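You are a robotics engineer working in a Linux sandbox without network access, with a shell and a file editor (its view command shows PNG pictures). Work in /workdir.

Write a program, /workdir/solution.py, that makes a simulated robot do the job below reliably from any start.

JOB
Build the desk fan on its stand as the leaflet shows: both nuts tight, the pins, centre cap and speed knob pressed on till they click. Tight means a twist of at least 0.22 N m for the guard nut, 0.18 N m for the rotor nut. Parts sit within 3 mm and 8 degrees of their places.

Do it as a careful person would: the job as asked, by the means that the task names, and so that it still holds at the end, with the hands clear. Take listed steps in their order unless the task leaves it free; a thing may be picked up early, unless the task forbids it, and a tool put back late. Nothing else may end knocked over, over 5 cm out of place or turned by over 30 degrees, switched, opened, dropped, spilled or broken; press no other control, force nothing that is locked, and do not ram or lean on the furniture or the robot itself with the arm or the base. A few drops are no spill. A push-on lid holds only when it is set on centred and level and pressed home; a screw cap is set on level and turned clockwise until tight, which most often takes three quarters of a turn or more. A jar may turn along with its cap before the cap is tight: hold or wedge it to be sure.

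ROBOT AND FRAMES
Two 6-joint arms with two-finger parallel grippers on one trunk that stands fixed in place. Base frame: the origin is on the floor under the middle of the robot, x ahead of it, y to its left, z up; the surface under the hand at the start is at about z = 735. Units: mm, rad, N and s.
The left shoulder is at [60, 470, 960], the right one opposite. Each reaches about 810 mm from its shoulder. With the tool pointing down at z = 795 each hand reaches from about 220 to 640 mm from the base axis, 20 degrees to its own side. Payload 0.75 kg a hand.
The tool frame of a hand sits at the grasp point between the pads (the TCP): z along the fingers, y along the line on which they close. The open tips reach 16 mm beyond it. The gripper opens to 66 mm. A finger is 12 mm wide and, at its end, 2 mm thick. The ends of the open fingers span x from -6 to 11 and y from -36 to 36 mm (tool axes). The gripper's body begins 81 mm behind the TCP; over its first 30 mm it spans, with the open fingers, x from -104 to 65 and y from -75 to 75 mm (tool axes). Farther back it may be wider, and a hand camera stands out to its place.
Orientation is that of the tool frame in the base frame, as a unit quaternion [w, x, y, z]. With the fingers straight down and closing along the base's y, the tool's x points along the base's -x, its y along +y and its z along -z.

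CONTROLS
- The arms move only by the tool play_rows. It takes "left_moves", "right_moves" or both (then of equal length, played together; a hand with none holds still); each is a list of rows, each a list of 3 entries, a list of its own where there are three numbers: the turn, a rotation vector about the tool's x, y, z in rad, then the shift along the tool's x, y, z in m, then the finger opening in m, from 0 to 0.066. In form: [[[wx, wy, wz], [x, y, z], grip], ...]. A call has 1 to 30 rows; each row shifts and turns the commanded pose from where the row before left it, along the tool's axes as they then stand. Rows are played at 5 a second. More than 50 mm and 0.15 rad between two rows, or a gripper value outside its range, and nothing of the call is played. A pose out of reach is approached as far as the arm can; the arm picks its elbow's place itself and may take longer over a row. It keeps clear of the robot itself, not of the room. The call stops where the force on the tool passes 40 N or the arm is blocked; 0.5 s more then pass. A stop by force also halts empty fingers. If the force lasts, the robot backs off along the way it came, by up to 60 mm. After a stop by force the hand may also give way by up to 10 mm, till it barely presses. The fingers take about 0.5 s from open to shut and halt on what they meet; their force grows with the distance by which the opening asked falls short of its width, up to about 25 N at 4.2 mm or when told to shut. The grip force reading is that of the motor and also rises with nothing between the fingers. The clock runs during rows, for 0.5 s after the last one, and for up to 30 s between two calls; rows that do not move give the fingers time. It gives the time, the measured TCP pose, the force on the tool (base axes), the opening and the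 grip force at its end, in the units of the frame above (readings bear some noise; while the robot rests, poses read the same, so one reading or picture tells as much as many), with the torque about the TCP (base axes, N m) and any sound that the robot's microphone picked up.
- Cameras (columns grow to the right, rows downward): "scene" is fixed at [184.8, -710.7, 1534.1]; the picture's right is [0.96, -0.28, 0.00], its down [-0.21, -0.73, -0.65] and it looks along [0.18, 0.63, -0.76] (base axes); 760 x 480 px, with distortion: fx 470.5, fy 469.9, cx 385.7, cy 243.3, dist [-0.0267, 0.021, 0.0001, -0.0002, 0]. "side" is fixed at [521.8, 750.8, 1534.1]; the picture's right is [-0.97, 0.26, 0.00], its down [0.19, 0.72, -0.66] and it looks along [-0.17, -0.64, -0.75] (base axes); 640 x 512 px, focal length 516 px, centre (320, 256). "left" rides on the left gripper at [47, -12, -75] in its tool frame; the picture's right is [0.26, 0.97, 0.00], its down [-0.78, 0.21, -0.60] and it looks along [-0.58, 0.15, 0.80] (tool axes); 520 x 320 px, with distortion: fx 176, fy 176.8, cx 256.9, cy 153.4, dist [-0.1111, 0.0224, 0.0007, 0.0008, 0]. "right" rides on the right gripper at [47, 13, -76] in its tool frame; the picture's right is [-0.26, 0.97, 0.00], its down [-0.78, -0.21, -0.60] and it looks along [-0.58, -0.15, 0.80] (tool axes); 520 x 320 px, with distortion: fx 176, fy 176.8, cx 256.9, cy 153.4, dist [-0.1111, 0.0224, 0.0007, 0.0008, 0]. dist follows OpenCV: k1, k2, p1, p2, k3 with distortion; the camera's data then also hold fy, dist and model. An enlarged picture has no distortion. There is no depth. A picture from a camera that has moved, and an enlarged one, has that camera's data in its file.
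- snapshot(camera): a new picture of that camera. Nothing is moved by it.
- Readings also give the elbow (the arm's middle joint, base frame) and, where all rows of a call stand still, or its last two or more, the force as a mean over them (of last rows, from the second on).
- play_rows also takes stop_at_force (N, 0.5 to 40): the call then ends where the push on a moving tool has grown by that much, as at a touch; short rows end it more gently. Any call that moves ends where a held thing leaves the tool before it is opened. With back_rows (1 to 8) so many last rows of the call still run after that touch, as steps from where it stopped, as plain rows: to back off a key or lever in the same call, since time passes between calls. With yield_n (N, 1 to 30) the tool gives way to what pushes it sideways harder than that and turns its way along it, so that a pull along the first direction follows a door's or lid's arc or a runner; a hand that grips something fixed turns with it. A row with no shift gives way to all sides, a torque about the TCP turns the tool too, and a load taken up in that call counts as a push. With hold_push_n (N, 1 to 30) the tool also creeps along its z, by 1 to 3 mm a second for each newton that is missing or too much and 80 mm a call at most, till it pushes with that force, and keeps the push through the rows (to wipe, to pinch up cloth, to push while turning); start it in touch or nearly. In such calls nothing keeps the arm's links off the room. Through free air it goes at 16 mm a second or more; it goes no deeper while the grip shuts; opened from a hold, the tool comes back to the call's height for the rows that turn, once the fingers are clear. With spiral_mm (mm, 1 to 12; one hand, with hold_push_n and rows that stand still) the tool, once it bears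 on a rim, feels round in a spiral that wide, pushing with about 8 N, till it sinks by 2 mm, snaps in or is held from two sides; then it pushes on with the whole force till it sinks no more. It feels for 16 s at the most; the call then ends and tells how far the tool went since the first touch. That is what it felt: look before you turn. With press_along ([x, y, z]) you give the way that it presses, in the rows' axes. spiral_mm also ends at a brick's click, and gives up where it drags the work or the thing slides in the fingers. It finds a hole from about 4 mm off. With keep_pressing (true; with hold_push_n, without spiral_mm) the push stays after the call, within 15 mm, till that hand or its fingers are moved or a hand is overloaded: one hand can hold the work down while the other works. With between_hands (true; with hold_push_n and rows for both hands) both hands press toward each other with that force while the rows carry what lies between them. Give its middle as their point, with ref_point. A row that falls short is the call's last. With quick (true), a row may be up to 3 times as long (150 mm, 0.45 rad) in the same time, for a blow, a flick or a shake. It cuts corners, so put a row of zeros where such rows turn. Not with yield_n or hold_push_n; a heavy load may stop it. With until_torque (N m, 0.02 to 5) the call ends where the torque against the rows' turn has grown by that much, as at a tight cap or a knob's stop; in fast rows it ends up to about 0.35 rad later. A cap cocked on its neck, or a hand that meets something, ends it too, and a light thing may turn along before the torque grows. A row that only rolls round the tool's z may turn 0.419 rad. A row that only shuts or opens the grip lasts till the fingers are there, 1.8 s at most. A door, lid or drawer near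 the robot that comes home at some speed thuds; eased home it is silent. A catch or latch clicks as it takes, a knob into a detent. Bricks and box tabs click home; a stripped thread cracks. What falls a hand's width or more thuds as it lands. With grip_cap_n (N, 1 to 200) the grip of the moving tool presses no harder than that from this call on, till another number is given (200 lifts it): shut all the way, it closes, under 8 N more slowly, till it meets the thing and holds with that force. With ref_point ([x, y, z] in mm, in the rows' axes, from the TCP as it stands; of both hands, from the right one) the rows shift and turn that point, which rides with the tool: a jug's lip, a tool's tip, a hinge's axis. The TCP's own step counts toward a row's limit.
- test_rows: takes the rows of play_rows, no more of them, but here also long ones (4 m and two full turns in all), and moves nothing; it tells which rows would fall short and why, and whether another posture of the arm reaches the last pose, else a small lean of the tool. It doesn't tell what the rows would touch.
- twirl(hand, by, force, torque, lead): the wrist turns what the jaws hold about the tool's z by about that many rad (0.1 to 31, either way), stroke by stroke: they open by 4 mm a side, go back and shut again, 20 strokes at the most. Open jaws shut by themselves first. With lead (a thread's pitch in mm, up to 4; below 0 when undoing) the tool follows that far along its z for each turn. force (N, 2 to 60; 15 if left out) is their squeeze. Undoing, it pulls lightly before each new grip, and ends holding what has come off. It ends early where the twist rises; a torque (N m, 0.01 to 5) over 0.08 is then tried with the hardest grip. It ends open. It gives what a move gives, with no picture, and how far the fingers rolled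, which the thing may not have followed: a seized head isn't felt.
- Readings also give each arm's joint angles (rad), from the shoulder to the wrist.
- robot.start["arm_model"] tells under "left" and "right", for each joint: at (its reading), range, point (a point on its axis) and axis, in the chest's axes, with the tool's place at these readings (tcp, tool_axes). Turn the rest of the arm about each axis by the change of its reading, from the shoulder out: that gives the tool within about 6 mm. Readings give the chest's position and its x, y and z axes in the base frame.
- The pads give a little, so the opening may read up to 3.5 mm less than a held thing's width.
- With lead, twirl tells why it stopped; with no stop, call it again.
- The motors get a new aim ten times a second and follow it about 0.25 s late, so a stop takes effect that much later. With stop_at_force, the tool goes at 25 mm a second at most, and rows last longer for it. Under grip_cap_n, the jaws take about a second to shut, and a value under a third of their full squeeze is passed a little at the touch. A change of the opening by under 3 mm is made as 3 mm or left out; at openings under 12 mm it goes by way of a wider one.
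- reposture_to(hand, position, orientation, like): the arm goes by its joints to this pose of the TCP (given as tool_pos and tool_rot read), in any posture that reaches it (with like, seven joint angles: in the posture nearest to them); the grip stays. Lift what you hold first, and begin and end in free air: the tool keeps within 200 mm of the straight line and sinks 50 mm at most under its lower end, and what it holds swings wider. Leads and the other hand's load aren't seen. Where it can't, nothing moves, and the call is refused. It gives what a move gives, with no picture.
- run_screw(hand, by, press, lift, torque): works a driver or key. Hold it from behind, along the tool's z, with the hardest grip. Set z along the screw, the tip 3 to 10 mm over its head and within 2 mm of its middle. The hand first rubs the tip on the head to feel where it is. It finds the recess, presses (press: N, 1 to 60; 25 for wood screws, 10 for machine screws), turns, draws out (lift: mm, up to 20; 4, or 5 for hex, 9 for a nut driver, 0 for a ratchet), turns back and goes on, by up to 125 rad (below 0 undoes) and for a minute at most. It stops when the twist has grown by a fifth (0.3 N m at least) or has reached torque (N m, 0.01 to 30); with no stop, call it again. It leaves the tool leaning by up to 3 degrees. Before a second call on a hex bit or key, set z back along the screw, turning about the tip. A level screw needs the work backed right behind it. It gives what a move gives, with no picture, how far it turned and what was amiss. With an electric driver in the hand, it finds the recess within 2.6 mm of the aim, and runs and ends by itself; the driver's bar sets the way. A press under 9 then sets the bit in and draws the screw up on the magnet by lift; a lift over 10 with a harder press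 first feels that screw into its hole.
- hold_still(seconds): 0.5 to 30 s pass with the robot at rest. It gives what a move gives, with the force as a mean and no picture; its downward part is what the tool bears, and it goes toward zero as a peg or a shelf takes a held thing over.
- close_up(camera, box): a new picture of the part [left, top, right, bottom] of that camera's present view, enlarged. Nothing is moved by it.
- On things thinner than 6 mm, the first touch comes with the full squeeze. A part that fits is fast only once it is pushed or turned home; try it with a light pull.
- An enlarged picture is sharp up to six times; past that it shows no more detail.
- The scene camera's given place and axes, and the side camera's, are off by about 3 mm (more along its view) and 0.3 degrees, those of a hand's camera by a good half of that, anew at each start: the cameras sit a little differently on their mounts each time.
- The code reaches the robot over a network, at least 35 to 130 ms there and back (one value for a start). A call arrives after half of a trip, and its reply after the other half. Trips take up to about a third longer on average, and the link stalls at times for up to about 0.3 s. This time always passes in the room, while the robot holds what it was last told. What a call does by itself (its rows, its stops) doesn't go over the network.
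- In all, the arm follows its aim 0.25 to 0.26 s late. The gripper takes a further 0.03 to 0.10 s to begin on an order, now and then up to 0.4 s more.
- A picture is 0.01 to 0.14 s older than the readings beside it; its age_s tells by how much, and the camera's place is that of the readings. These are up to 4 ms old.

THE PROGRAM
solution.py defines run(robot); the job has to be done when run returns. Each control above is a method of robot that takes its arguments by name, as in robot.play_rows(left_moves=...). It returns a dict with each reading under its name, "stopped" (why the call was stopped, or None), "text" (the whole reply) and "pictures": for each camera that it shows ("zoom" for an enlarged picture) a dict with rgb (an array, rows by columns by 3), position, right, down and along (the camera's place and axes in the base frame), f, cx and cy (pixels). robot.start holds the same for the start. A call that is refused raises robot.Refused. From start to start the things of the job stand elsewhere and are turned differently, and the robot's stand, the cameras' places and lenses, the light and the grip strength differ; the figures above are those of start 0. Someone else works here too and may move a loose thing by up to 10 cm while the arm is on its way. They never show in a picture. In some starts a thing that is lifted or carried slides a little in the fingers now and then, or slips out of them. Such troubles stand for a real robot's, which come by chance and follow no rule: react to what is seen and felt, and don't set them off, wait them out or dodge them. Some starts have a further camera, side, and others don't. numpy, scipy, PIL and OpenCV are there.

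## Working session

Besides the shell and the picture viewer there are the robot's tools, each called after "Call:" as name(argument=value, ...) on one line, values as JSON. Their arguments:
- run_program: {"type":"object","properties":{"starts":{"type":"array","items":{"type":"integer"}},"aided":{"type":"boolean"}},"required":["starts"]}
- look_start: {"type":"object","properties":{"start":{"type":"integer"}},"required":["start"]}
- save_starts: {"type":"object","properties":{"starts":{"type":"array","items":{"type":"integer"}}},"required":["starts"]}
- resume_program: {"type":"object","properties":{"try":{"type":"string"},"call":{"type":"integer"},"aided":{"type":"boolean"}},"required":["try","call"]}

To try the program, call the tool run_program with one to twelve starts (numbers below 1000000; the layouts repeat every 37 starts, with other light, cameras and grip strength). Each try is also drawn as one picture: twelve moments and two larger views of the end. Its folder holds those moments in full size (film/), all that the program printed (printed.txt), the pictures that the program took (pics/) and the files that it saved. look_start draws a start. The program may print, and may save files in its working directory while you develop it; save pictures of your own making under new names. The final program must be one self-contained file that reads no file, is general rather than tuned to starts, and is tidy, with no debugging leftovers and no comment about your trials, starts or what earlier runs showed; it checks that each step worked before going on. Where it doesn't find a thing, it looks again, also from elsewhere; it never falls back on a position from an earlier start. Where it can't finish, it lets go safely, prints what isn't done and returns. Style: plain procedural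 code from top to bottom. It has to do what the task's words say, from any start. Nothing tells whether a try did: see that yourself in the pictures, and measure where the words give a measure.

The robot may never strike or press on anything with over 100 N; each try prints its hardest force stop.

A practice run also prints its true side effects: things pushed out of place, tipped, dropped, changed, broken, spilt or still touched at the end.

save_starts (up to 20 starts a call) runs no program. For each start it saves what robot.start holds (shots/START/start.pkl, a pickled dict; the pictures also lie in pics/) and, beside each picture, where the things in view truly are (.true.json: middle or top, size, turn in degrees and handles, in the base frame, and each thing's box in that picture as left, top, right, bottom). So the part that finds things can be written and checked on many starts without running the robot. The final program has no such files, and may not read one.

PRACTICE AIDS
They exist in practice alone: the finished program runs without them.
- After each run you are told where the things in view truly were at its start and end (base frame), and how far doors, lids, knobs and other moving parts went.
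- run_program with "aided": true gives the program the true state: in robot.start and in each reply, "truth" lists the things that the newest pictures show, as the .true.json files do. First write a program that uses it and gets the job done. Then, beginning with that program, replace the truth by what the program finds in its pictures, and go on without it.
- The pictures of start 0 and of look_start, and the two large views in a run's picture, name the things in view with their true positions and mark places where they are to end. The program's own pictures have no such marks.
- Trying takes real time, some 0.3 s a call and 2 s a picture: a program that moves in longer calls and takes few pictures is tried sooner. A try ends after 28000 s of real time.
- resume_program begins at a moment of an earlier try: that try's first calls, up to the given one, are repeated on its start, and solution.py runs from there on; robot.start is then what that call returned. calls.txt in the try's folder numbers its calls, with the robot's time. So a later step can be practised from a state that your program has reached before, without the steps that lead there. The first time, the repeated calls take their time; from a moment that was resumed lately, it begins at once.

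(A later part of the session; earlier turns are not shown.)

Call:
run_program(starts=[0,2,7,9], aided=true)

```text
start 0: the program ran to its end; ended at 110 s after 116 calls; force stops 1, the hardest at 40 N; side effects: df base is still touched; picture: runs/017_start0/film.png
truly, at the start (base frame, mm): fan stand middle [450.0, 25.0, 818.0], turned -94.0 degrees; rear guard middle [512.0, 266.0, 757.0], turned -5.0 degrees; brass spacer middle [333.0, 172.0, 740.0], turned -119.0 degrees; rotor hub middle [255.0, 195.0, 744.0], turned -121.0 degrees; fan blade middle [299.0, -197.0, 748.0], turned 170.0 degrees; fan blade middle [242.0, -32.0, 748.0], turned 174.0 degrees; fan blade middle [267.0, -298.0, 748.0], turned 94.0 degrees; fan blade middle [345.0, -300.0, 748.0], turned -135.0 degrees; hub cover middle [338.0, 239.0, 742.0], turned 80.0 degrees; front guard middle [502.0, -240.0, 768.0], turned 81.0 degrees; guard nut middle [270.0, 80.0, 741.0], turned -67.0 degrees; rotor nut middle [401.0, 478.0, 745.0], turned -86.0 degrees; guard pin middle [356.0, -120.0, 742.0], turned -12.0 degrees; guard pin middle [294.0, -439.0, 742.0], turned -80.0 degrees; guard pin middle [223.0, -367.0, 742.0], turned -114.0 degrees; guard pin middle [453.0, -434.0, 742.0], turned -142.0 degrees
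truly, at the end (base frame, mm): fan stand middle [452.0, 28.0, 828.0], turned -96.0 degrees; rear guard middle [512.0, 266.0, 757.0], turned -5.0 degrees; brass spacer middle [333.0, 172.0, 740.0], turned -119.0 degrees; rotor hub middle [255.0, 195.0, 744.0], turned -121.0 degrees; fan blade middle [299.0, -197.0, 748.0], turned 170.0 degrees; fan blade middle [492.0, 435.0, 748.0], turned -96.0 degrees; fan blade middle [267.0, -298.0, 748.0], turned 94.0 degrees; fan blade middle [345.0, -300.0, 748.0], turned -135.0 degrees; hub cover middle [338.0, 239.0, 742.0], turned 80.0 degrees; front guard middle [502.0, -240.0, 768.0], turned 81.0 degrees; guard nut middle [597.0, 411.0, 741.0], turned -8.0 degrees; rotor nut middle [401.0, 478.0, 745.0], turned -86.0 degrees; guard pin middle [356.0, -120.0, 742.0], turned -12.0 degrees; guard pin middle [294.0, -439.0, 742.0], turned -80.0 degrees; guard pin middle [223.0, -367.0, 742.0], turned -114.0 degrees; guard pin middle [453.0, -434.0, 742.0], turned -142.0 degrees
/workdir/runs/017_start0 True
e 1499, in fetch
    take(name, way)
    ~~~~^^^^^^^^^^^
  File "solution.py", line 1464, in take
    lift(hand, 25)
    ~~~~^^^^^^^^^^
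  File "solution.py", line 1441, in lift
    slide_to(hand, goal, 8, rest=1)
    ~~~~~~~~^^^^^^^^^^^^^^^^^^^^^^^
  File "solution.py", line 800, in slide_to
    return follow(hand, path_through(hand, between(where(hand), T, step)), opening, rest)
  File "solution.py", line 788, in follow
    raise Trouble(f"the {hand} arm was stopped: {reply['stopped']}")
<run_path>.Trouble: the left arm was stopped: stopped in row 2 (left hand): the force on the tool passed its limit at 40 N (the readings are from after the stop); the commanded pose is now the measured one

start 2: the program ran to its end; ended at 136 s after 142 calls; force stops 1, the hardest at 40 N; side effects: df base is still touched; picture: runs/017_start2/film.png
truly, at the start (base frame, mm): fan stand middle [624.0, 99.0, 818.0], turned -88.0 degrees; rear guard middle [638.0, 331.0, 757.0], turned -91.0 degrees; brass spacer middle [378.0, 455.0, 740.0], turned 153.0 degrees; rotor hub middle [400.0, 558.0, 744.0], turned -123.0 degrees; fan blade middle [483.0, -55.0, 748.0], turned -69.0 degrees; fan blade middle [414.0, 107.0, 748.0], turned -34.0 degrees; fan blade middle [393.0, -151.0, 748.0], turned 148.0 degrees; fan blade middle [484.0, -177.0, 748.0], turned -105.0 degrees; hub cover middle [434.0, 215.0, 742.0], turned 47.0 degrees; front guard middle [683.0, -150.0, 768.0], turned -10.0 degrees; guard nut middle [465.0, 342.0, 741.0], turned -19.0 degrees; rotor nut middle [476.0, 441.0, 745.0], turned -23.0 degrees; guard pin middle [558.0, -351.0, 742.0], turned 150.0 degrees; guard pin middle [391.0, -2.0, 742.0], turned 45.0 degrees; guard pin middle [550.0, -9.0, 742.0], turned 61.0 degrees; guard pin middle [609.0, -287.0, 742.0], turned 164.0 degrees
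truly, at the end (base frame, mm): fan stand middle [622.0, 100.0, 821.0], turned -90.0 degrees; rear guard middle [638.0, 331.0, 757.0], turned -91.0 degrees; brass spacer middle [378.0, 455.0, 740.0], turned 153.0 degrees; rotor hub middle [400.0, 558.0, 744.0], turned -123.0 degrees; fan blade middle [483.0, -55.0, 748.0], turned -69.0 degrees; fan blade middle [398.0, 386.0, 748.0], turned -4.0 degrees; fan blade middle [393.0, -151.0, 748.0], turned 148.0 degrees; fan blade middle [484.0, -177.0, 748.0], turned -105.0 degrees; hub cover middle [549.0, 491.0, 742.0], turned 76.0 degrees; front guard middle [683.0, -150.0, 768.0], turned -10.0 degrees; guard nut middle [465.0, 342.0, 741.0], turned -19.0 degrees; rotor nut middle [476.0, 441.0, 745.0], turned -23.0 degrees; guard pin middle [558.0, -351.0, 742.0], turned 150.0 degrees; guard pin middle [391.0, -2.0, 742.0], turned 45.0 degrees; guard pin middle [550.0, -9.0, 742.0], turned 61.0 degrees; guard pin middle [609.0, -287.0, 742.0], turned 164.0 degrees
/workdir/runs/017_start2 True
e 1499, in fetch
    take(name, way)
    ~~~~^^^^^^^^^^^
  File "solution.py", line 1464, in take
    lift(hand, 25)
    ~~~~^^^^^^^^^^
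  File "solution.py", line 1441, in lift
    slide_to(hand, goal, 8, rest=1)
    ~~~~~~~~^^^^^^^^^^^^^^^^^^^^^^^
  File "solution.py", line 800, in slide_to
    return follow(hand, path_through(hand, between(where(hand), T, step)), opening, rest)
  File "solution.py", line 788, in follow
    raise Trouble(f"the {hand} arm was stopped: {reply['stopped']}")
<run_path>.Trouble: the left arm was stopped: stopped in row 3 (left hand): the force on the tool passed its limit at 40 N (the readings are from after the stop); the commanded pose is now the measured one

start 7: the program ran to its end; ended at 91 s after 101 calls; force stops 0; side effects: none; picture: runs/017_start7/film.png
truly, at the start (base frame, mm): fan stand middle [574.0, -161.0, 818.0], turned -77.0 degrees; rear guard middle [656.0, 176.0, 757.0], turned 112.0 degrees; brass spacer middle [336.0, -68.0, 740.0], turned 141.0 degrees; rotor hub middle [625.0, -18.0, 744.0], turned 131.0 degrees; fan blade middle [383.0, -149.0, 748.0], turned 56.0 degrees; fan blade middle [456.0, -314.0, 748.0], turned -164.0 degrees; fan blade middle [300.0, -440.0, 748.0], turned 68.0 degrees; fan blade middle [430.0, -425.0, 748.0], turned -85.0 degrees; hub cover middle [342.0, 98.0, 742.0], turned -51.0 degrees; front guard middle [586.0, -459.0, 768.0], turned 2.0 degrees; guard nut middle [260.0, -6.0, 741.0], turned 62.0 degrees; rotor nut middle [516.0, 18.0, 745.0], turned -13.0 degrees; guard pin middle [355.0, -255.0, 742.0], turned -176.0 degrees; guard pin middle [452.0, -486.0, 742.0], turned 11.0 degrees; guard pin middle [374.0, -468.0, 742.0], turned 39.0 degrees; guard pin middle [348.0, -505.0, 742.0], turned 176.0 degrees
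truly, at the end (base frame, mm): fan stand middle [574.0, -161.0, 818.0], turned -77.0 degrees; rear guard middle [722.0, 283.0, 757.0], turned 112.0 degrees; brass spacer middle [336.0, -68.0, 740.0], turned 141.0 degrees; rotor hub middle [625.0, -18.0, 744.0], turned 131.0 degrees; fan blade middle [383.0, -149.0, 748.0], turned 56.0 degrees; fan blade middle [456.0, -314.0, 748.0], turned -164.0 degrees; fan blade middle [300.0, -440.0, 748.0], turned 68.0 degrees; fan blade middle [430.0, -425.0, 748.0], turned -85.0 degrees; hub cover middle [342.0, 98.0, 742.0], turned -51.0 degrees; front guard middle [586.0, -459.0, 768.0], turned 2.0 degrees; guard nut middle [260.0, -6.0, 741.0], turned 62.0 degrees; rotor nut middle [516.0, 18.0, 745.0], turned -13.0 degrees; guard pin middle [355.0, -255.0, 742.0], turned -176.0 degrees; guard pin middle [452.0, -486.0, 742.0], turned 11.0 degrees; guard pin middle [374.0, -468.0, 742.0], turned 39.0 degrees; guard pin middle [348.0, -505.0, 742.0], turned 176.0 degrees
/workdir/runs/017_start7 True
solution.py:1554: RuntimeWarning: invalid value encountered in subtract
  total = total + (placing.get(kind, on_shaft) + np.maximum(np.minimum(taking - taking.min(), RELAY), in_the_way)).min(0)
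Traceback (most recent call last):
  File "solution.py", line 1670, in run
    try: main(Spy(robot))
         ~~~~^^^^^^^^^^^^
  File "solution.py", line 1691, in main
    place_stand();checkpoint('stand')
    ~~~~~~~~~~~^^
  File "solution.py", line 1613, in place_stand
    way = fetch("stand", site[None], 40)
  File "solution.py", line 1503, in fetch
    raise Trouble(f"no way to bring the {name} to its place")
<run_path>.Trouble: no way to bring the stand to its place

start 9: the program ran to its end; ended at 108 s after 114 calls; force stops 1, the hardest at 40 N; side effects: df base is still touched; df base does not stay where it was left; picture: runs/017_start9/film.png
truly, at the start (base frame, mm): fan stand middle [535.0, 23.0, 818.0], turned -13.0 degrees; rear guard middle [673.0, 284.0, 757.0], turned -176.0 degrees; brass spacer middle [409.0, -67.0, 740.0], turned -65.0 degrees; rotor hub middle [490.0, 313.0, 744.0], turned 31.0 degrees; fan blade middle [385.0, 1.0, 748.0], turned -19.0 degrees; fan blade middle [356.0, -301.0, 748.0], turned -21.0 degrees; fan blade middle [644.0, -409.0, 748.0], turned 1.0 degrees; fan blade middle [437.0, -217.0, 748.0], turned -114.0 degrees; hub cover middle [467.0, 218.0, 742.0], turned 153.0 degrees; front guard middle [599.0, -250.0, 768.0], turned -87.0 degrees; guard nut middle [401.0, 76.0, 741.0], turned 97.0 degrees; rotor nut middle [448.0, 410.0, 745.0], turned 32.0 degrees; guard pin middle [382.0, -121.0, 742.0], turned -51.0 degrees; guard pin middle [440.0, -277.0, 742.0], turned 2.0 degrees; guard pin middle [318.0, -380.0, 742.0], turned 106.0 degrees; guard pin middle [427.0, -332.0, 742.0], turned -113.0 degrees
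truly, at the end (base frame, mm): fan stand middle [536.0, 27.0, 823.0], turned -12.0 degrees; rear guard middle [673.0, 284.0, 757.0], turned -176.0 degrees; brass spacer middle [409.0, -67.0, 740.0], turned -65.0 degrees; rotor hub middle [490.0, 313.0, 744.0], turned 31.0 degrees; fan blade middle [374.0, 334.0, 748.0], turned 71.0 degrees; fan blade middle [356.0, -301.0, 748.0], turned -21.0 degrees; fan blade middle [644.0, -409.0, 748.0], turned 1.0 degrees; fan blade middle [437.0, -217.0, 748.0], turned -114.0 degrees; hub cover middle [467.0, 218.0, 742.0], turned 153.0 degrees; front guard middle [599.0, -250.0, 768.0], turned -87.0 degrees; guard nut middle [526.0, 434.0, 741.0], turned 124.0 degrees; rotor nut middle [448.0, 410.0, 745.0], turned 32.0 degrees; guard pin middle [382.0, -121.0, 742.0], turned -51.0 degrees; guard pin middle [440.0, -277.0, 742.0], turned 2.0 degrees; guard pin middle [318.0, -380.0, 742.0], turned 106.0 degrees; guard pin middle [427.0, -332.0, 742.0], turned -113.0 degrees
/workdir/runs/017_start9 True
e 1499, in fetch
    take(name, way)
    ~~~~^^^^^^^^^^^
  File "solution.py", line 1464, in take
    lift(hand, 25)
    ~~~~^^^^^^^^^^
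  File "solution.py", line 1441, in lift
    slide_to(hand, goal, 8, rest=1)
    ~~~~~~~~^^^^^^^^^^^^^^^^^^^^^^^
  File "solution.py", line 800, in slide_to
    return follow(hand, path_through(hand, between(where(hand), T, step)), opening, rest)
  File "solution.py", line 788, in follow
    raise Trouble(f"the {hand} arm was stopped: {reply['stopped']}")
<run_path>.Trouble: the left arm was stopped: stopped in row 3 (left hand): the force on the tool passed its limit at 40 N (the readings are from after the stop); the commanded pose is now the measured one
```

```bash
cd /workdir; ls; wc -l dev/src/*.py dev/exp/*.py
```

```text
dev
pics
runs
shots
solution.py
start0
view
   23 dev/src/00_head.py
   87 dev/src/10_geometry.py
  113 dev/src/20_shapes.py
  126 dev/src/25_parts.py
  176 dev/src/30_fitting.py
   88 dev/src/40_kinematics.py
  111 dev/src/45_belief.py
  103 dev/src/50_motion.py
  104 dev/src/55_looking.py
  117 dev/src/57_survey.py
  259 dev/src/60_planning.py
  118 dev/src/65_finding.py
   80 dev/src/70_handling.py
  114 dev/src/75_site.py
   65 dev/exp/base.py
   71 dev/exp/cur.py
   37 dev/exp/e1.py
   14 dev/exp/e2.py
   30 dev/exp/e3.py
   12 dev/exp/e4.py
   22 dev/exp/e5.py
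   11 dev/exp/e6.py
   16 dev/exp/e7.py
   28 dev/exp/e8.py
    6 dev/exp/e9.py
   69 dev/exp/lib1.py
 2000 total
```

```bash
cd /workdir/dev/src; cat 00_head.py 10_geometry.py 20_shapes.py 25_parts.py
```

```text
"""Builds the desk fan as its leaflet shows."""
import itertools
from types import SimpleNamespace

import cv2
import numpy as np
from numpy.linalg import norm
from scipy.linalg import block_diag
from scipy.spatial import ConvexHull
from scipy.spatial.transform import Rotation

PI, DEG = np.pi, np.pi / 180
EDGE_NOISE = 1.0  # px
JOB = SimpleNamespace(robot=None, cov=np.zeros((0, 0)), table=735.0, edge=150.0, ground=None, walls=[], planned=[])
ARMS = {}  # each hand's readings and what it was last told
CAMERAS = {}  # each camera's whole view
NODES = {}  # all that has a pose: the hands, the cameras and the parts


class Trouble(Exception):
    """A step did not go as planned."""


# ---------------------------------------------------------------- poses (4 x 4, mm)

def rot(vector):
    return cv2.Rodrigues(np.array(vector, float))[0]


def rotvec(R):
    return Rotation.from_matrix(R[:3, :3]).as_rotvec()


def frame(p=(0, 0, 0), R=np.eye(3)):
    T = np.zeros((*np.shape(p)[:-1], 4, 4))
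    T[..., :3, :3], T[..., :3, 3], T[..., 3, 3] = R, p, 1
    return T


def about_z(a):
    c, s, o = np.cos(a), np.sin(a), np.zeros_like(a)
    return np.array([[c, s, o], [-s, c, o], [o, o, o + 1]]).T


def about_y(a):
    return np.array([[np.cos(a), 0, np.sin(a)], [0, 1, 0], [-np.sin(a), 0, np.cos(a)]])


def upright(x=0.0, y=0.0, z=0.0, yaw=0.0):
    return frame((x, y, z), about_z(yaw))


def inv(T):
    return frame(-T[:3, :3].T @ T[:3, 3], T[:3, :3].T)


def apply(T, points):
    return np.asarray(points, float) @ T[:3, :3].T + T[:3, 3]


def moved(T, shift):
    return frame(T[:3, 3] + shift, T[:3, :3])


def nudged(T, step):
    """T shifted by step[:3] and turned about its own origin by step[3:], both in the outer axes."""
    return frame(T[:3, 3] + step[:3], rot(step[3:]) @ T[:3, :3])


def gap(A, B):
    """The step that nudges A to B."""
    return np.r_[B[:3, 3] - A[:3, 3], rotvec(B[:3, :3] @ A[:3, :3].T)]


def unit(v):
    return v / np.maximum(norm(v, axis=-1, keepdims=True), 1e-9)


def wrap(angle, period=2 * PI):
    return (angle + period / 2) % period - period / 2


def yaw_of(T):
    return np.arctan2(T[1, 0] - T[0, 1], T[0, 0] + T[1, 1])


def lean_of(T):
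    return np.arccos(np.clip(T[2, 2], -1, 1))


def spread(mm, deg):
    """The covariance of a pose from its standard deviations along and about the outer axes."""
    return np.diag(np.r_[np.ones(3) * mm, np.ones(3) * deg * DEG] ** 2)


def lever(arm):
    """How a nudge of one pose nudges another that rides at the end of the vector arm."""
    A = np.eye(6)
    A[:3, 3:] = np.cross(np.eye(3), arm).T
    return A


def carried(cov, arm):
    return lever(arm) @ cov @ lever(arm).T


def turned(cov, R):
    return block_diag(R, R) @ cov @ block_diag(R, R).T


# ---------------------------------------------------------------- shapes: edges to look for, solids that hide them

def new_shape():
    return {"edges": np.zeros((0, 7)), "tubes": np.zeros((0, 10)), "blocks": []}


def circle(r, z, n=48, x=0.0, y=0.0):
    a = np.arange(n) * 2 * PI / n
    return np.c_[x + r * np.cos(a), y + r * np.sin(a), np.full(n, float(z))]


def rectangle(x0, x1, y0, y1, z):
    return np.array([[x0, y0, z], [x1, y0, z], [x1, y1, z], [x0, y1, z]], float)


def add_edges(shape, a, b, weight=1.0):
    a, b = np.atleast_2d(a), np.atleast_2d(b)
    shape["edges"] = np.r_[shape["edges"], np.c_[a, b, np.full(len(a), weight)]]


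def add_loop(shape, points, weight=1.0):
    add_edges(shape, points, np.roll(points, -1, 0), weight)


def add_tube(shape, a, b, r, r_end=None, bore=0.0, weight=1.0):
    """A round solid from a to b; its outline is found anew for each viewpoint."""
    shape["tubes"] = np.r_[shape["tubes"], [[*a, *b, r, r if r_end is None else r_end, bore, weight]]]


def add_disc(shape, z0, z1, r, bore=0.0, x=0.0, y=0.0, weight=1.0, rims=(1.0, 1.0)):
    add_tube(shape, (x, y, z0), (x, y, z1), r, bore=bore, weight=weight)
    for z, w in zip((z0, z1), rims):
        for radius in (r, bore):
            if w * radius > 0:
                add_loop(shape, circle(radius, z, 96 if r > 40 else 40, x, y), w * weight)


def add_block(shape, outline, rise, weights=(1.0, 1.0, 1.0)):
    """A convex prism; the weights are those of its foot, side and top edges."""
    top = outline + rise
    for w, a, b in zip(weights, (outline, outline, top), (np.roll(outline, -1, 0), top, np.roll(top, -1, 0))):
        if w > 0:
            add_edges(shape, a, b, w)
    up = unit(np.cross(outline - outline.mean(0), np.roll(outline, -1, 0) - outline).sum(0))
    normals = np.r_[unit(np.cross(np.roll(outline, -1, 0) - outline, rise)), [up, up]]
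    on_face = np.r_[outline, [outline[0], top[0]]]
    normals *= np.sign(((on_face - (outline + top).mean(0) / 2) * normals).sum(1))[:, None]
    shape["blocks"].append(np.c_[normals, (normals * on_face).sum(1)])


def joined(*placed):
    """One shape from pairs of a shape and its pose."""
    whole = new_shape()
    for shape, T in placed:
        for key in ("edges", "tubes"):
            rows = shape[key]
            whole[key] = np.r_[whole[key], np.c_[apply(T, rows[:, :3]), apply(T, rows[:, 3:6]), rows[:, 6:]]]
        for planes in shape["blocks"]:
            normals = planes[:, :3] @ T[:3, :3].T
            whole["blocks"].append(np.c_[normals, planes[:, 3] + normals @ T[:3, 3]])
    return whole


def repeated(shape, n, first=0.0):
    return joined(*[(shape, upright(yaw=first + k * 2 * PI / n)) for k in range(n)])


def outline_from(shape, eye):
    """The shape's edges together with the outlines of its tubes and of its rounded body as seen from eye."""
    t = shape["tubes"]
    axis = unit(t[:, 3:6] - t[:, :3])
    out = eye - t[:, :3]
    ahead = (out * axis).sum(1, keepdims=True)
    out = out - ahead * axis
    r_at_eye = t[:, 6:7] + (t[:, 7:8] - t[:, 6:7]) * ahead / norm(t[:, 3:6] - t[:, :3], axis=1, keepdims=True)
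    cos = r_at_eye / np.maximum(norm(out, axis=1, keepdims=True), 1e-6)
    weight = t[:, 9:10] * (abs(cos) < 1)
    sides = []
    for sign in (-1, 1):
        n = cos * unit(out) + sign * np.sqrt(np.maximum(1 - cos ** 2, 0)) * np.cross(axis, unit(out))
        sides.append(np.c_[t[:, :3] + n * t[:, 6:7], t[:, 3:6] + n * t[:, 7:8], weight])
    if "body" in shape:
        sight = shape["body"] - eye
        flat = sight @ np.linalg.svd(sight, full_matrices=False)[2].T
        rim = shape["body"][ConvexHull(flat[:, 1:] / flat[:, :1]).vertices]
        sides.append(np.c_[rim, np.roll(rim, -1, 0), np.ones(len(rim))])
    return np.concatenate([shape["edges"]] + sides)


def hidden(shape, points, eye, grow=-0.2):
    """Which points the shape's solids, grown by so many mm, hide from eye."""
    ray = eye - points
    out = np.zeros(len(points), bool)
    with np.errstate(all="ignore"):
        for planes in shape["blocks"]:
            rate = ray @ planes[:, :3].T
            t = (planes[:, 3] + grow - points @ planes[:, :3].T) / rate
            out |= np.where(rate < 0, t, 0).max(1, initial=0) < np.where(rate >= 0, t, 1).min(1, initial=1)
        t = shape["tubes"]
        axis, length = unit(t[:, 3:6] - t[:, :3]), norm(t[:, 3:6] - t[:, :3], axis=1)
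        along, rate = points @ axis.T - (t[:, :3] * axis).sum(1), ray @ axis.T
        ends = (-grow - along) / rate, (length + grow - along) / rate
        a = (ray ** 2).sum(1)[:, None] - rate ** 2
        b = ((points * ray).sum(1)[:, None] - ray @ t[:, :3].T - along * rate) / a
        c = (points ** 2).sum(1)[:, None] - 2 * points @ t[:, :3].T + (t[:, :3] ** 2).sum(1) - along ** 2
        half = np.sqrt(b ** 2 - (c - (t[:, 6:8].min(1) + grow) ** 2) / a)
        enter = np.maximum(np.maximum(np.minimum(*ends), -b - half), 0)
        leave = np.minimum(np.minimum(np.maximum(*ends), -b + half), 1)
        half = np.sqrt(b ** 2 - (c - (t[:, 8] - grow) ** 2) / a)
        through = (t[:, 8] > 0) & (enter > -b - half) & (leave < -b + half)
    return out | ((enter < leave) & ~through).any(1)


# ---------------------------------------------------------------- the parts (mm; z is the fan's axis, 0 at the foot)

def stand_shape():
    stand, vent, post = new_shape(), new_shape(), new_shape()
    arc = circle(34.1, 0, 16)
    corners = ((33.6, 30.6), (-33.6, 30.6), (-33.6, -100.6), (33.6, -100.6))
    foot = np.array([arc[(4 * k + i) % 16] + (x, y, 0) for k, (x, y) in enumerate(corners) for i in range(5)])
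    add_block(stand, foot, (0, 0, 17.2), (0.5, 0, 1))
    add_disc(stand, 60, 93.7, 37.85, rims=(0, 1))
    add_block(stand, rectangle(-17.7, 17.7, -17.7, 17.7, 94.4), (0, 0, 3.3), (2, 2, 2))
    add_disc(stand, 97.7, 109.5, 16, rims=(0, 1), weight=2)
    add_disc(stand, 109.5, 118.7, 5.95, rims=(0, 0), weight=2)
    add_block(stand, rectangle(-4.2, 4.2, -4.2, 4.2, 118.7), (0, 0, 17.7), (1, 2, 1))
    add_disc(stand, 136.4, 166, 3.95, rims=(0, 0), weight=2)
    add_loop(stand, circle(3, 167, 24), 2)
    add_disc(stand, 19.2, 28.2, 2.95, y=-112.1, weight=3)
    add_loop(vent, rectangle(-1.55, 1.55, 71.5, 84.5, 38.2)[:, [2, 0, 1]])
    add_block(post, rectangle(40.7, 50.8, -13, 13, 19.2), (0, 0, 49.6), (0, 0.4, 0.4))
    add_loop(post, circle(9.3, 51.6, 24)[:, [2, 0, 1]] + (0, 0, 54.5))
    return joined((stand, np.eye(4)), (repeated(vent, 18, 10 * DEG), np.eye(4)), (repeated(post, 2), np.eye(4)))


def guard_shape(centre, wire, lug_foot, lug_top):
    """The centre piece with 24 wires, each bent once, and four lugs."""
    spoke, lug = new_shape(), new_shape()
    for a, b in zip(wire, wire[1:]):
        add_tube(spoke, (a[0], 0, a[1]), (b[0], 0, b[1]), 1.06, weight=0.3)
    add_block(lug, rectangle(91, 109.55, -8.1, 8.1, lug_foot), (0, 0, lug_top - lug_foot - 1), (0, 0, 0))
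    foot, top = (rectangle(91, 109.55, -8.1, 8.1, z) for z in (lug_foot, lug_top))
    add_edges(lug, np.r_[foot[:3], top[:3], foot[1:3]], np.r_[foot[1:], top[1:], top[1:3]], 3)
    for half, z in ((3.8, lug_top), (2.82, lug_top - 1)):
        add_loop(lug, rectangle(100 - half, 100 + half, -half, half, z), 2)
    return joined((centre, np.eye(4)), (repeated(spoke, 24, 7.5 * DEG), np.eye(4)),
                  (repeated(lug, 4, PI / 4), np.eye(4)))


def rear_guard_shape():
    shape = new_shape()
    add_disc(shape, 30.5, 44.5, 91.05, 86.9)
    add_tube(shape, (0, 0, 0), (0, 0, 3.5), 36.05, bore=23)
    add_loop(shape, circle(36.05, 3.5))
    add_loop(shape, rectangle(-18.5, 18.5, -18.5, 18.5, 3.5), 3)
    return guard_shape(shape, ((36, 2.55), (77.8, 9.55), (88.4, 30.5)), 36.5, 44.5)


def front_guard_shape():
    shape = new_shape()
    add_disc(shape, 5, 17, 91.05, 86.9)
    add_disc(shape, 0.2, 5, 86, 83.4, rims=(0.5, 0), weight=0.5)
    add_loop(shape, circle(83.4, 5, 96), 0.5)
    add_disc(shape, 44.7, 60.5, 21.9, rims=(0.5, 1), weight=2)
    add_disc(shape, 60.5, 66.7, 4.85, weight=2)
    return guard_shape(shape, ((21.9, 47.9), (75.6, 38.2), (88.4, 17)), 5, 11)


def round_shape(r, height, bore=0.0, shoulder=1.0):
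    shape = new_shape()
    add_disc(shape, 0, height, r, bore, rims=(1, shoulder))
    return shape


def turned_shape(*profile):
    """A convex body of revolution from rings (radius, height, weight); a ring of weight 0 shows only in the outline."""
    shape = new_shape()
    shape["body"] = np.concatenate([circle(r, z) for r, z, _ in profile])
    for r, z, weight in profile:
        add_loop(shape, circle(r, z), weight)
    for (r0, z0, _), (r1, z1, _) in zip(profile, profile[1:]):
        add_tube(shape, (0, 0, z0), (0, 0, z1), r0, r1, weight=0)
    return shape


def cover_shape():
    shape = round_shape(26.05, 15)
    add_loop(shape, circle(4.4, 15, 24), 2)
    return shape


def hub_shape():
    shape, slot = round_shape(26.05, 18, shoulder=0), new_shape()
    add_loop(shape, rectangle(-4.35, 4.35, -4.35, 4.35, 18), 2)
    half = np.array([[13.5, 6, 18], [20.5, 6, 18], [20.5, 2.4, 18], [25.95, 2.4, 18], [25.95, 2.4, 3.9]])
    line = np.r_[half[::-1] * (1, -1, 1), half]
    add_loop(slot, line, 1.5)
    rim = circle(26.05, 18, 68)[1:17]
    add_edges(slot, rim[:-1], rim[1:], 1.5)
    return joined((shape, np.eye(4)), (repeated(slot, 4), np.eye(4)))


def blade_shape():
    """The root stands at the origin and the paddle points along x."""
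    shape, paddle = new_shape(), new_shape()
    add_block(shape, rectangle(-3.2, 3.2, -5.55, 5.55, 0), (0, 0, 25.9), (2, 2, 2))
    add_block(shape, rectangle(3.2, 27.7, -1.77, 1.77, 0), (0, 0, 12.8), (0.5, 0.5, 1))
    outline = [(19.1, -17.5), (20.9, -19.9), (43.6, -27.4), (50.8, -25.8), (56.5, -19.7), (60.9, -12.4), (59.6, 6.8),
               (57.2, 11.9), (52.1, 15.5), (39.1, 17.4), (20.5, 7.3), (19.1, 5.2)]
    add_block(paddle, np.c_[outline, np.full(12, -0.56)], (0, 0, 1.12), (1, 0, 1))
    return joined((shape, np.eye(4)), (paddle, frame((0, 0, 11.1), rot((21.4 * DEG, 0, 0)))))


def pin_shape():
    """The origin is under the head and the shank points down."""
    shape = round_shape(6.45, 11.6)
    add_disc(shape, -11, 0, 2.15, rims=(0, 0))
    add_tube(shape, (0, 0, -13.5), (0, 0, -11), 0.95, 2.15)
    add_loop(shape, circle(0.95, -13.5, 12))
    return shape


def rack_shape():
    shape = new_shape()
    add_block(shape, rectangle(-68, 68, -17.7, 17.7, 0), (0, 0, 22.3), (1e-3, 0, 0.5))
    shape["body"] = shape["edges"][:, :3]
    return shape


SHAPES = {
    "stand": stand_shape(), "knob": turned_shape((13.1, 0, 0), (13.1, 13, 0), (12.6, 14.4, 0), (11.2, 15, 0)),
    "rear guard": rear_guard_shape(), "guard nut": round_shape(25.05, 12, 16.45), "spacer": round_shape(10, 10, 6.45),
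    "hub": hub_shape(), "blade": blade_shape(), "cover": cover_shape(),
    "rotor nut": turned_shape((14.05, 0, 0), (14.05, 15.5, 0.3), (8, 19.7, 0), (2, 21, 0)),
    "front guard": front_guard_shape(), "pin": pin_shape(), "rack": rack_shape(),
    "cap": turned_shape((19, 0, 0), (19, 7.5, 0), (17.5, 10.3, 0.5))}
ROUND = ("knob", "guard nut", "spacer", "cover", "rotor nut", "pin", "cap")
```

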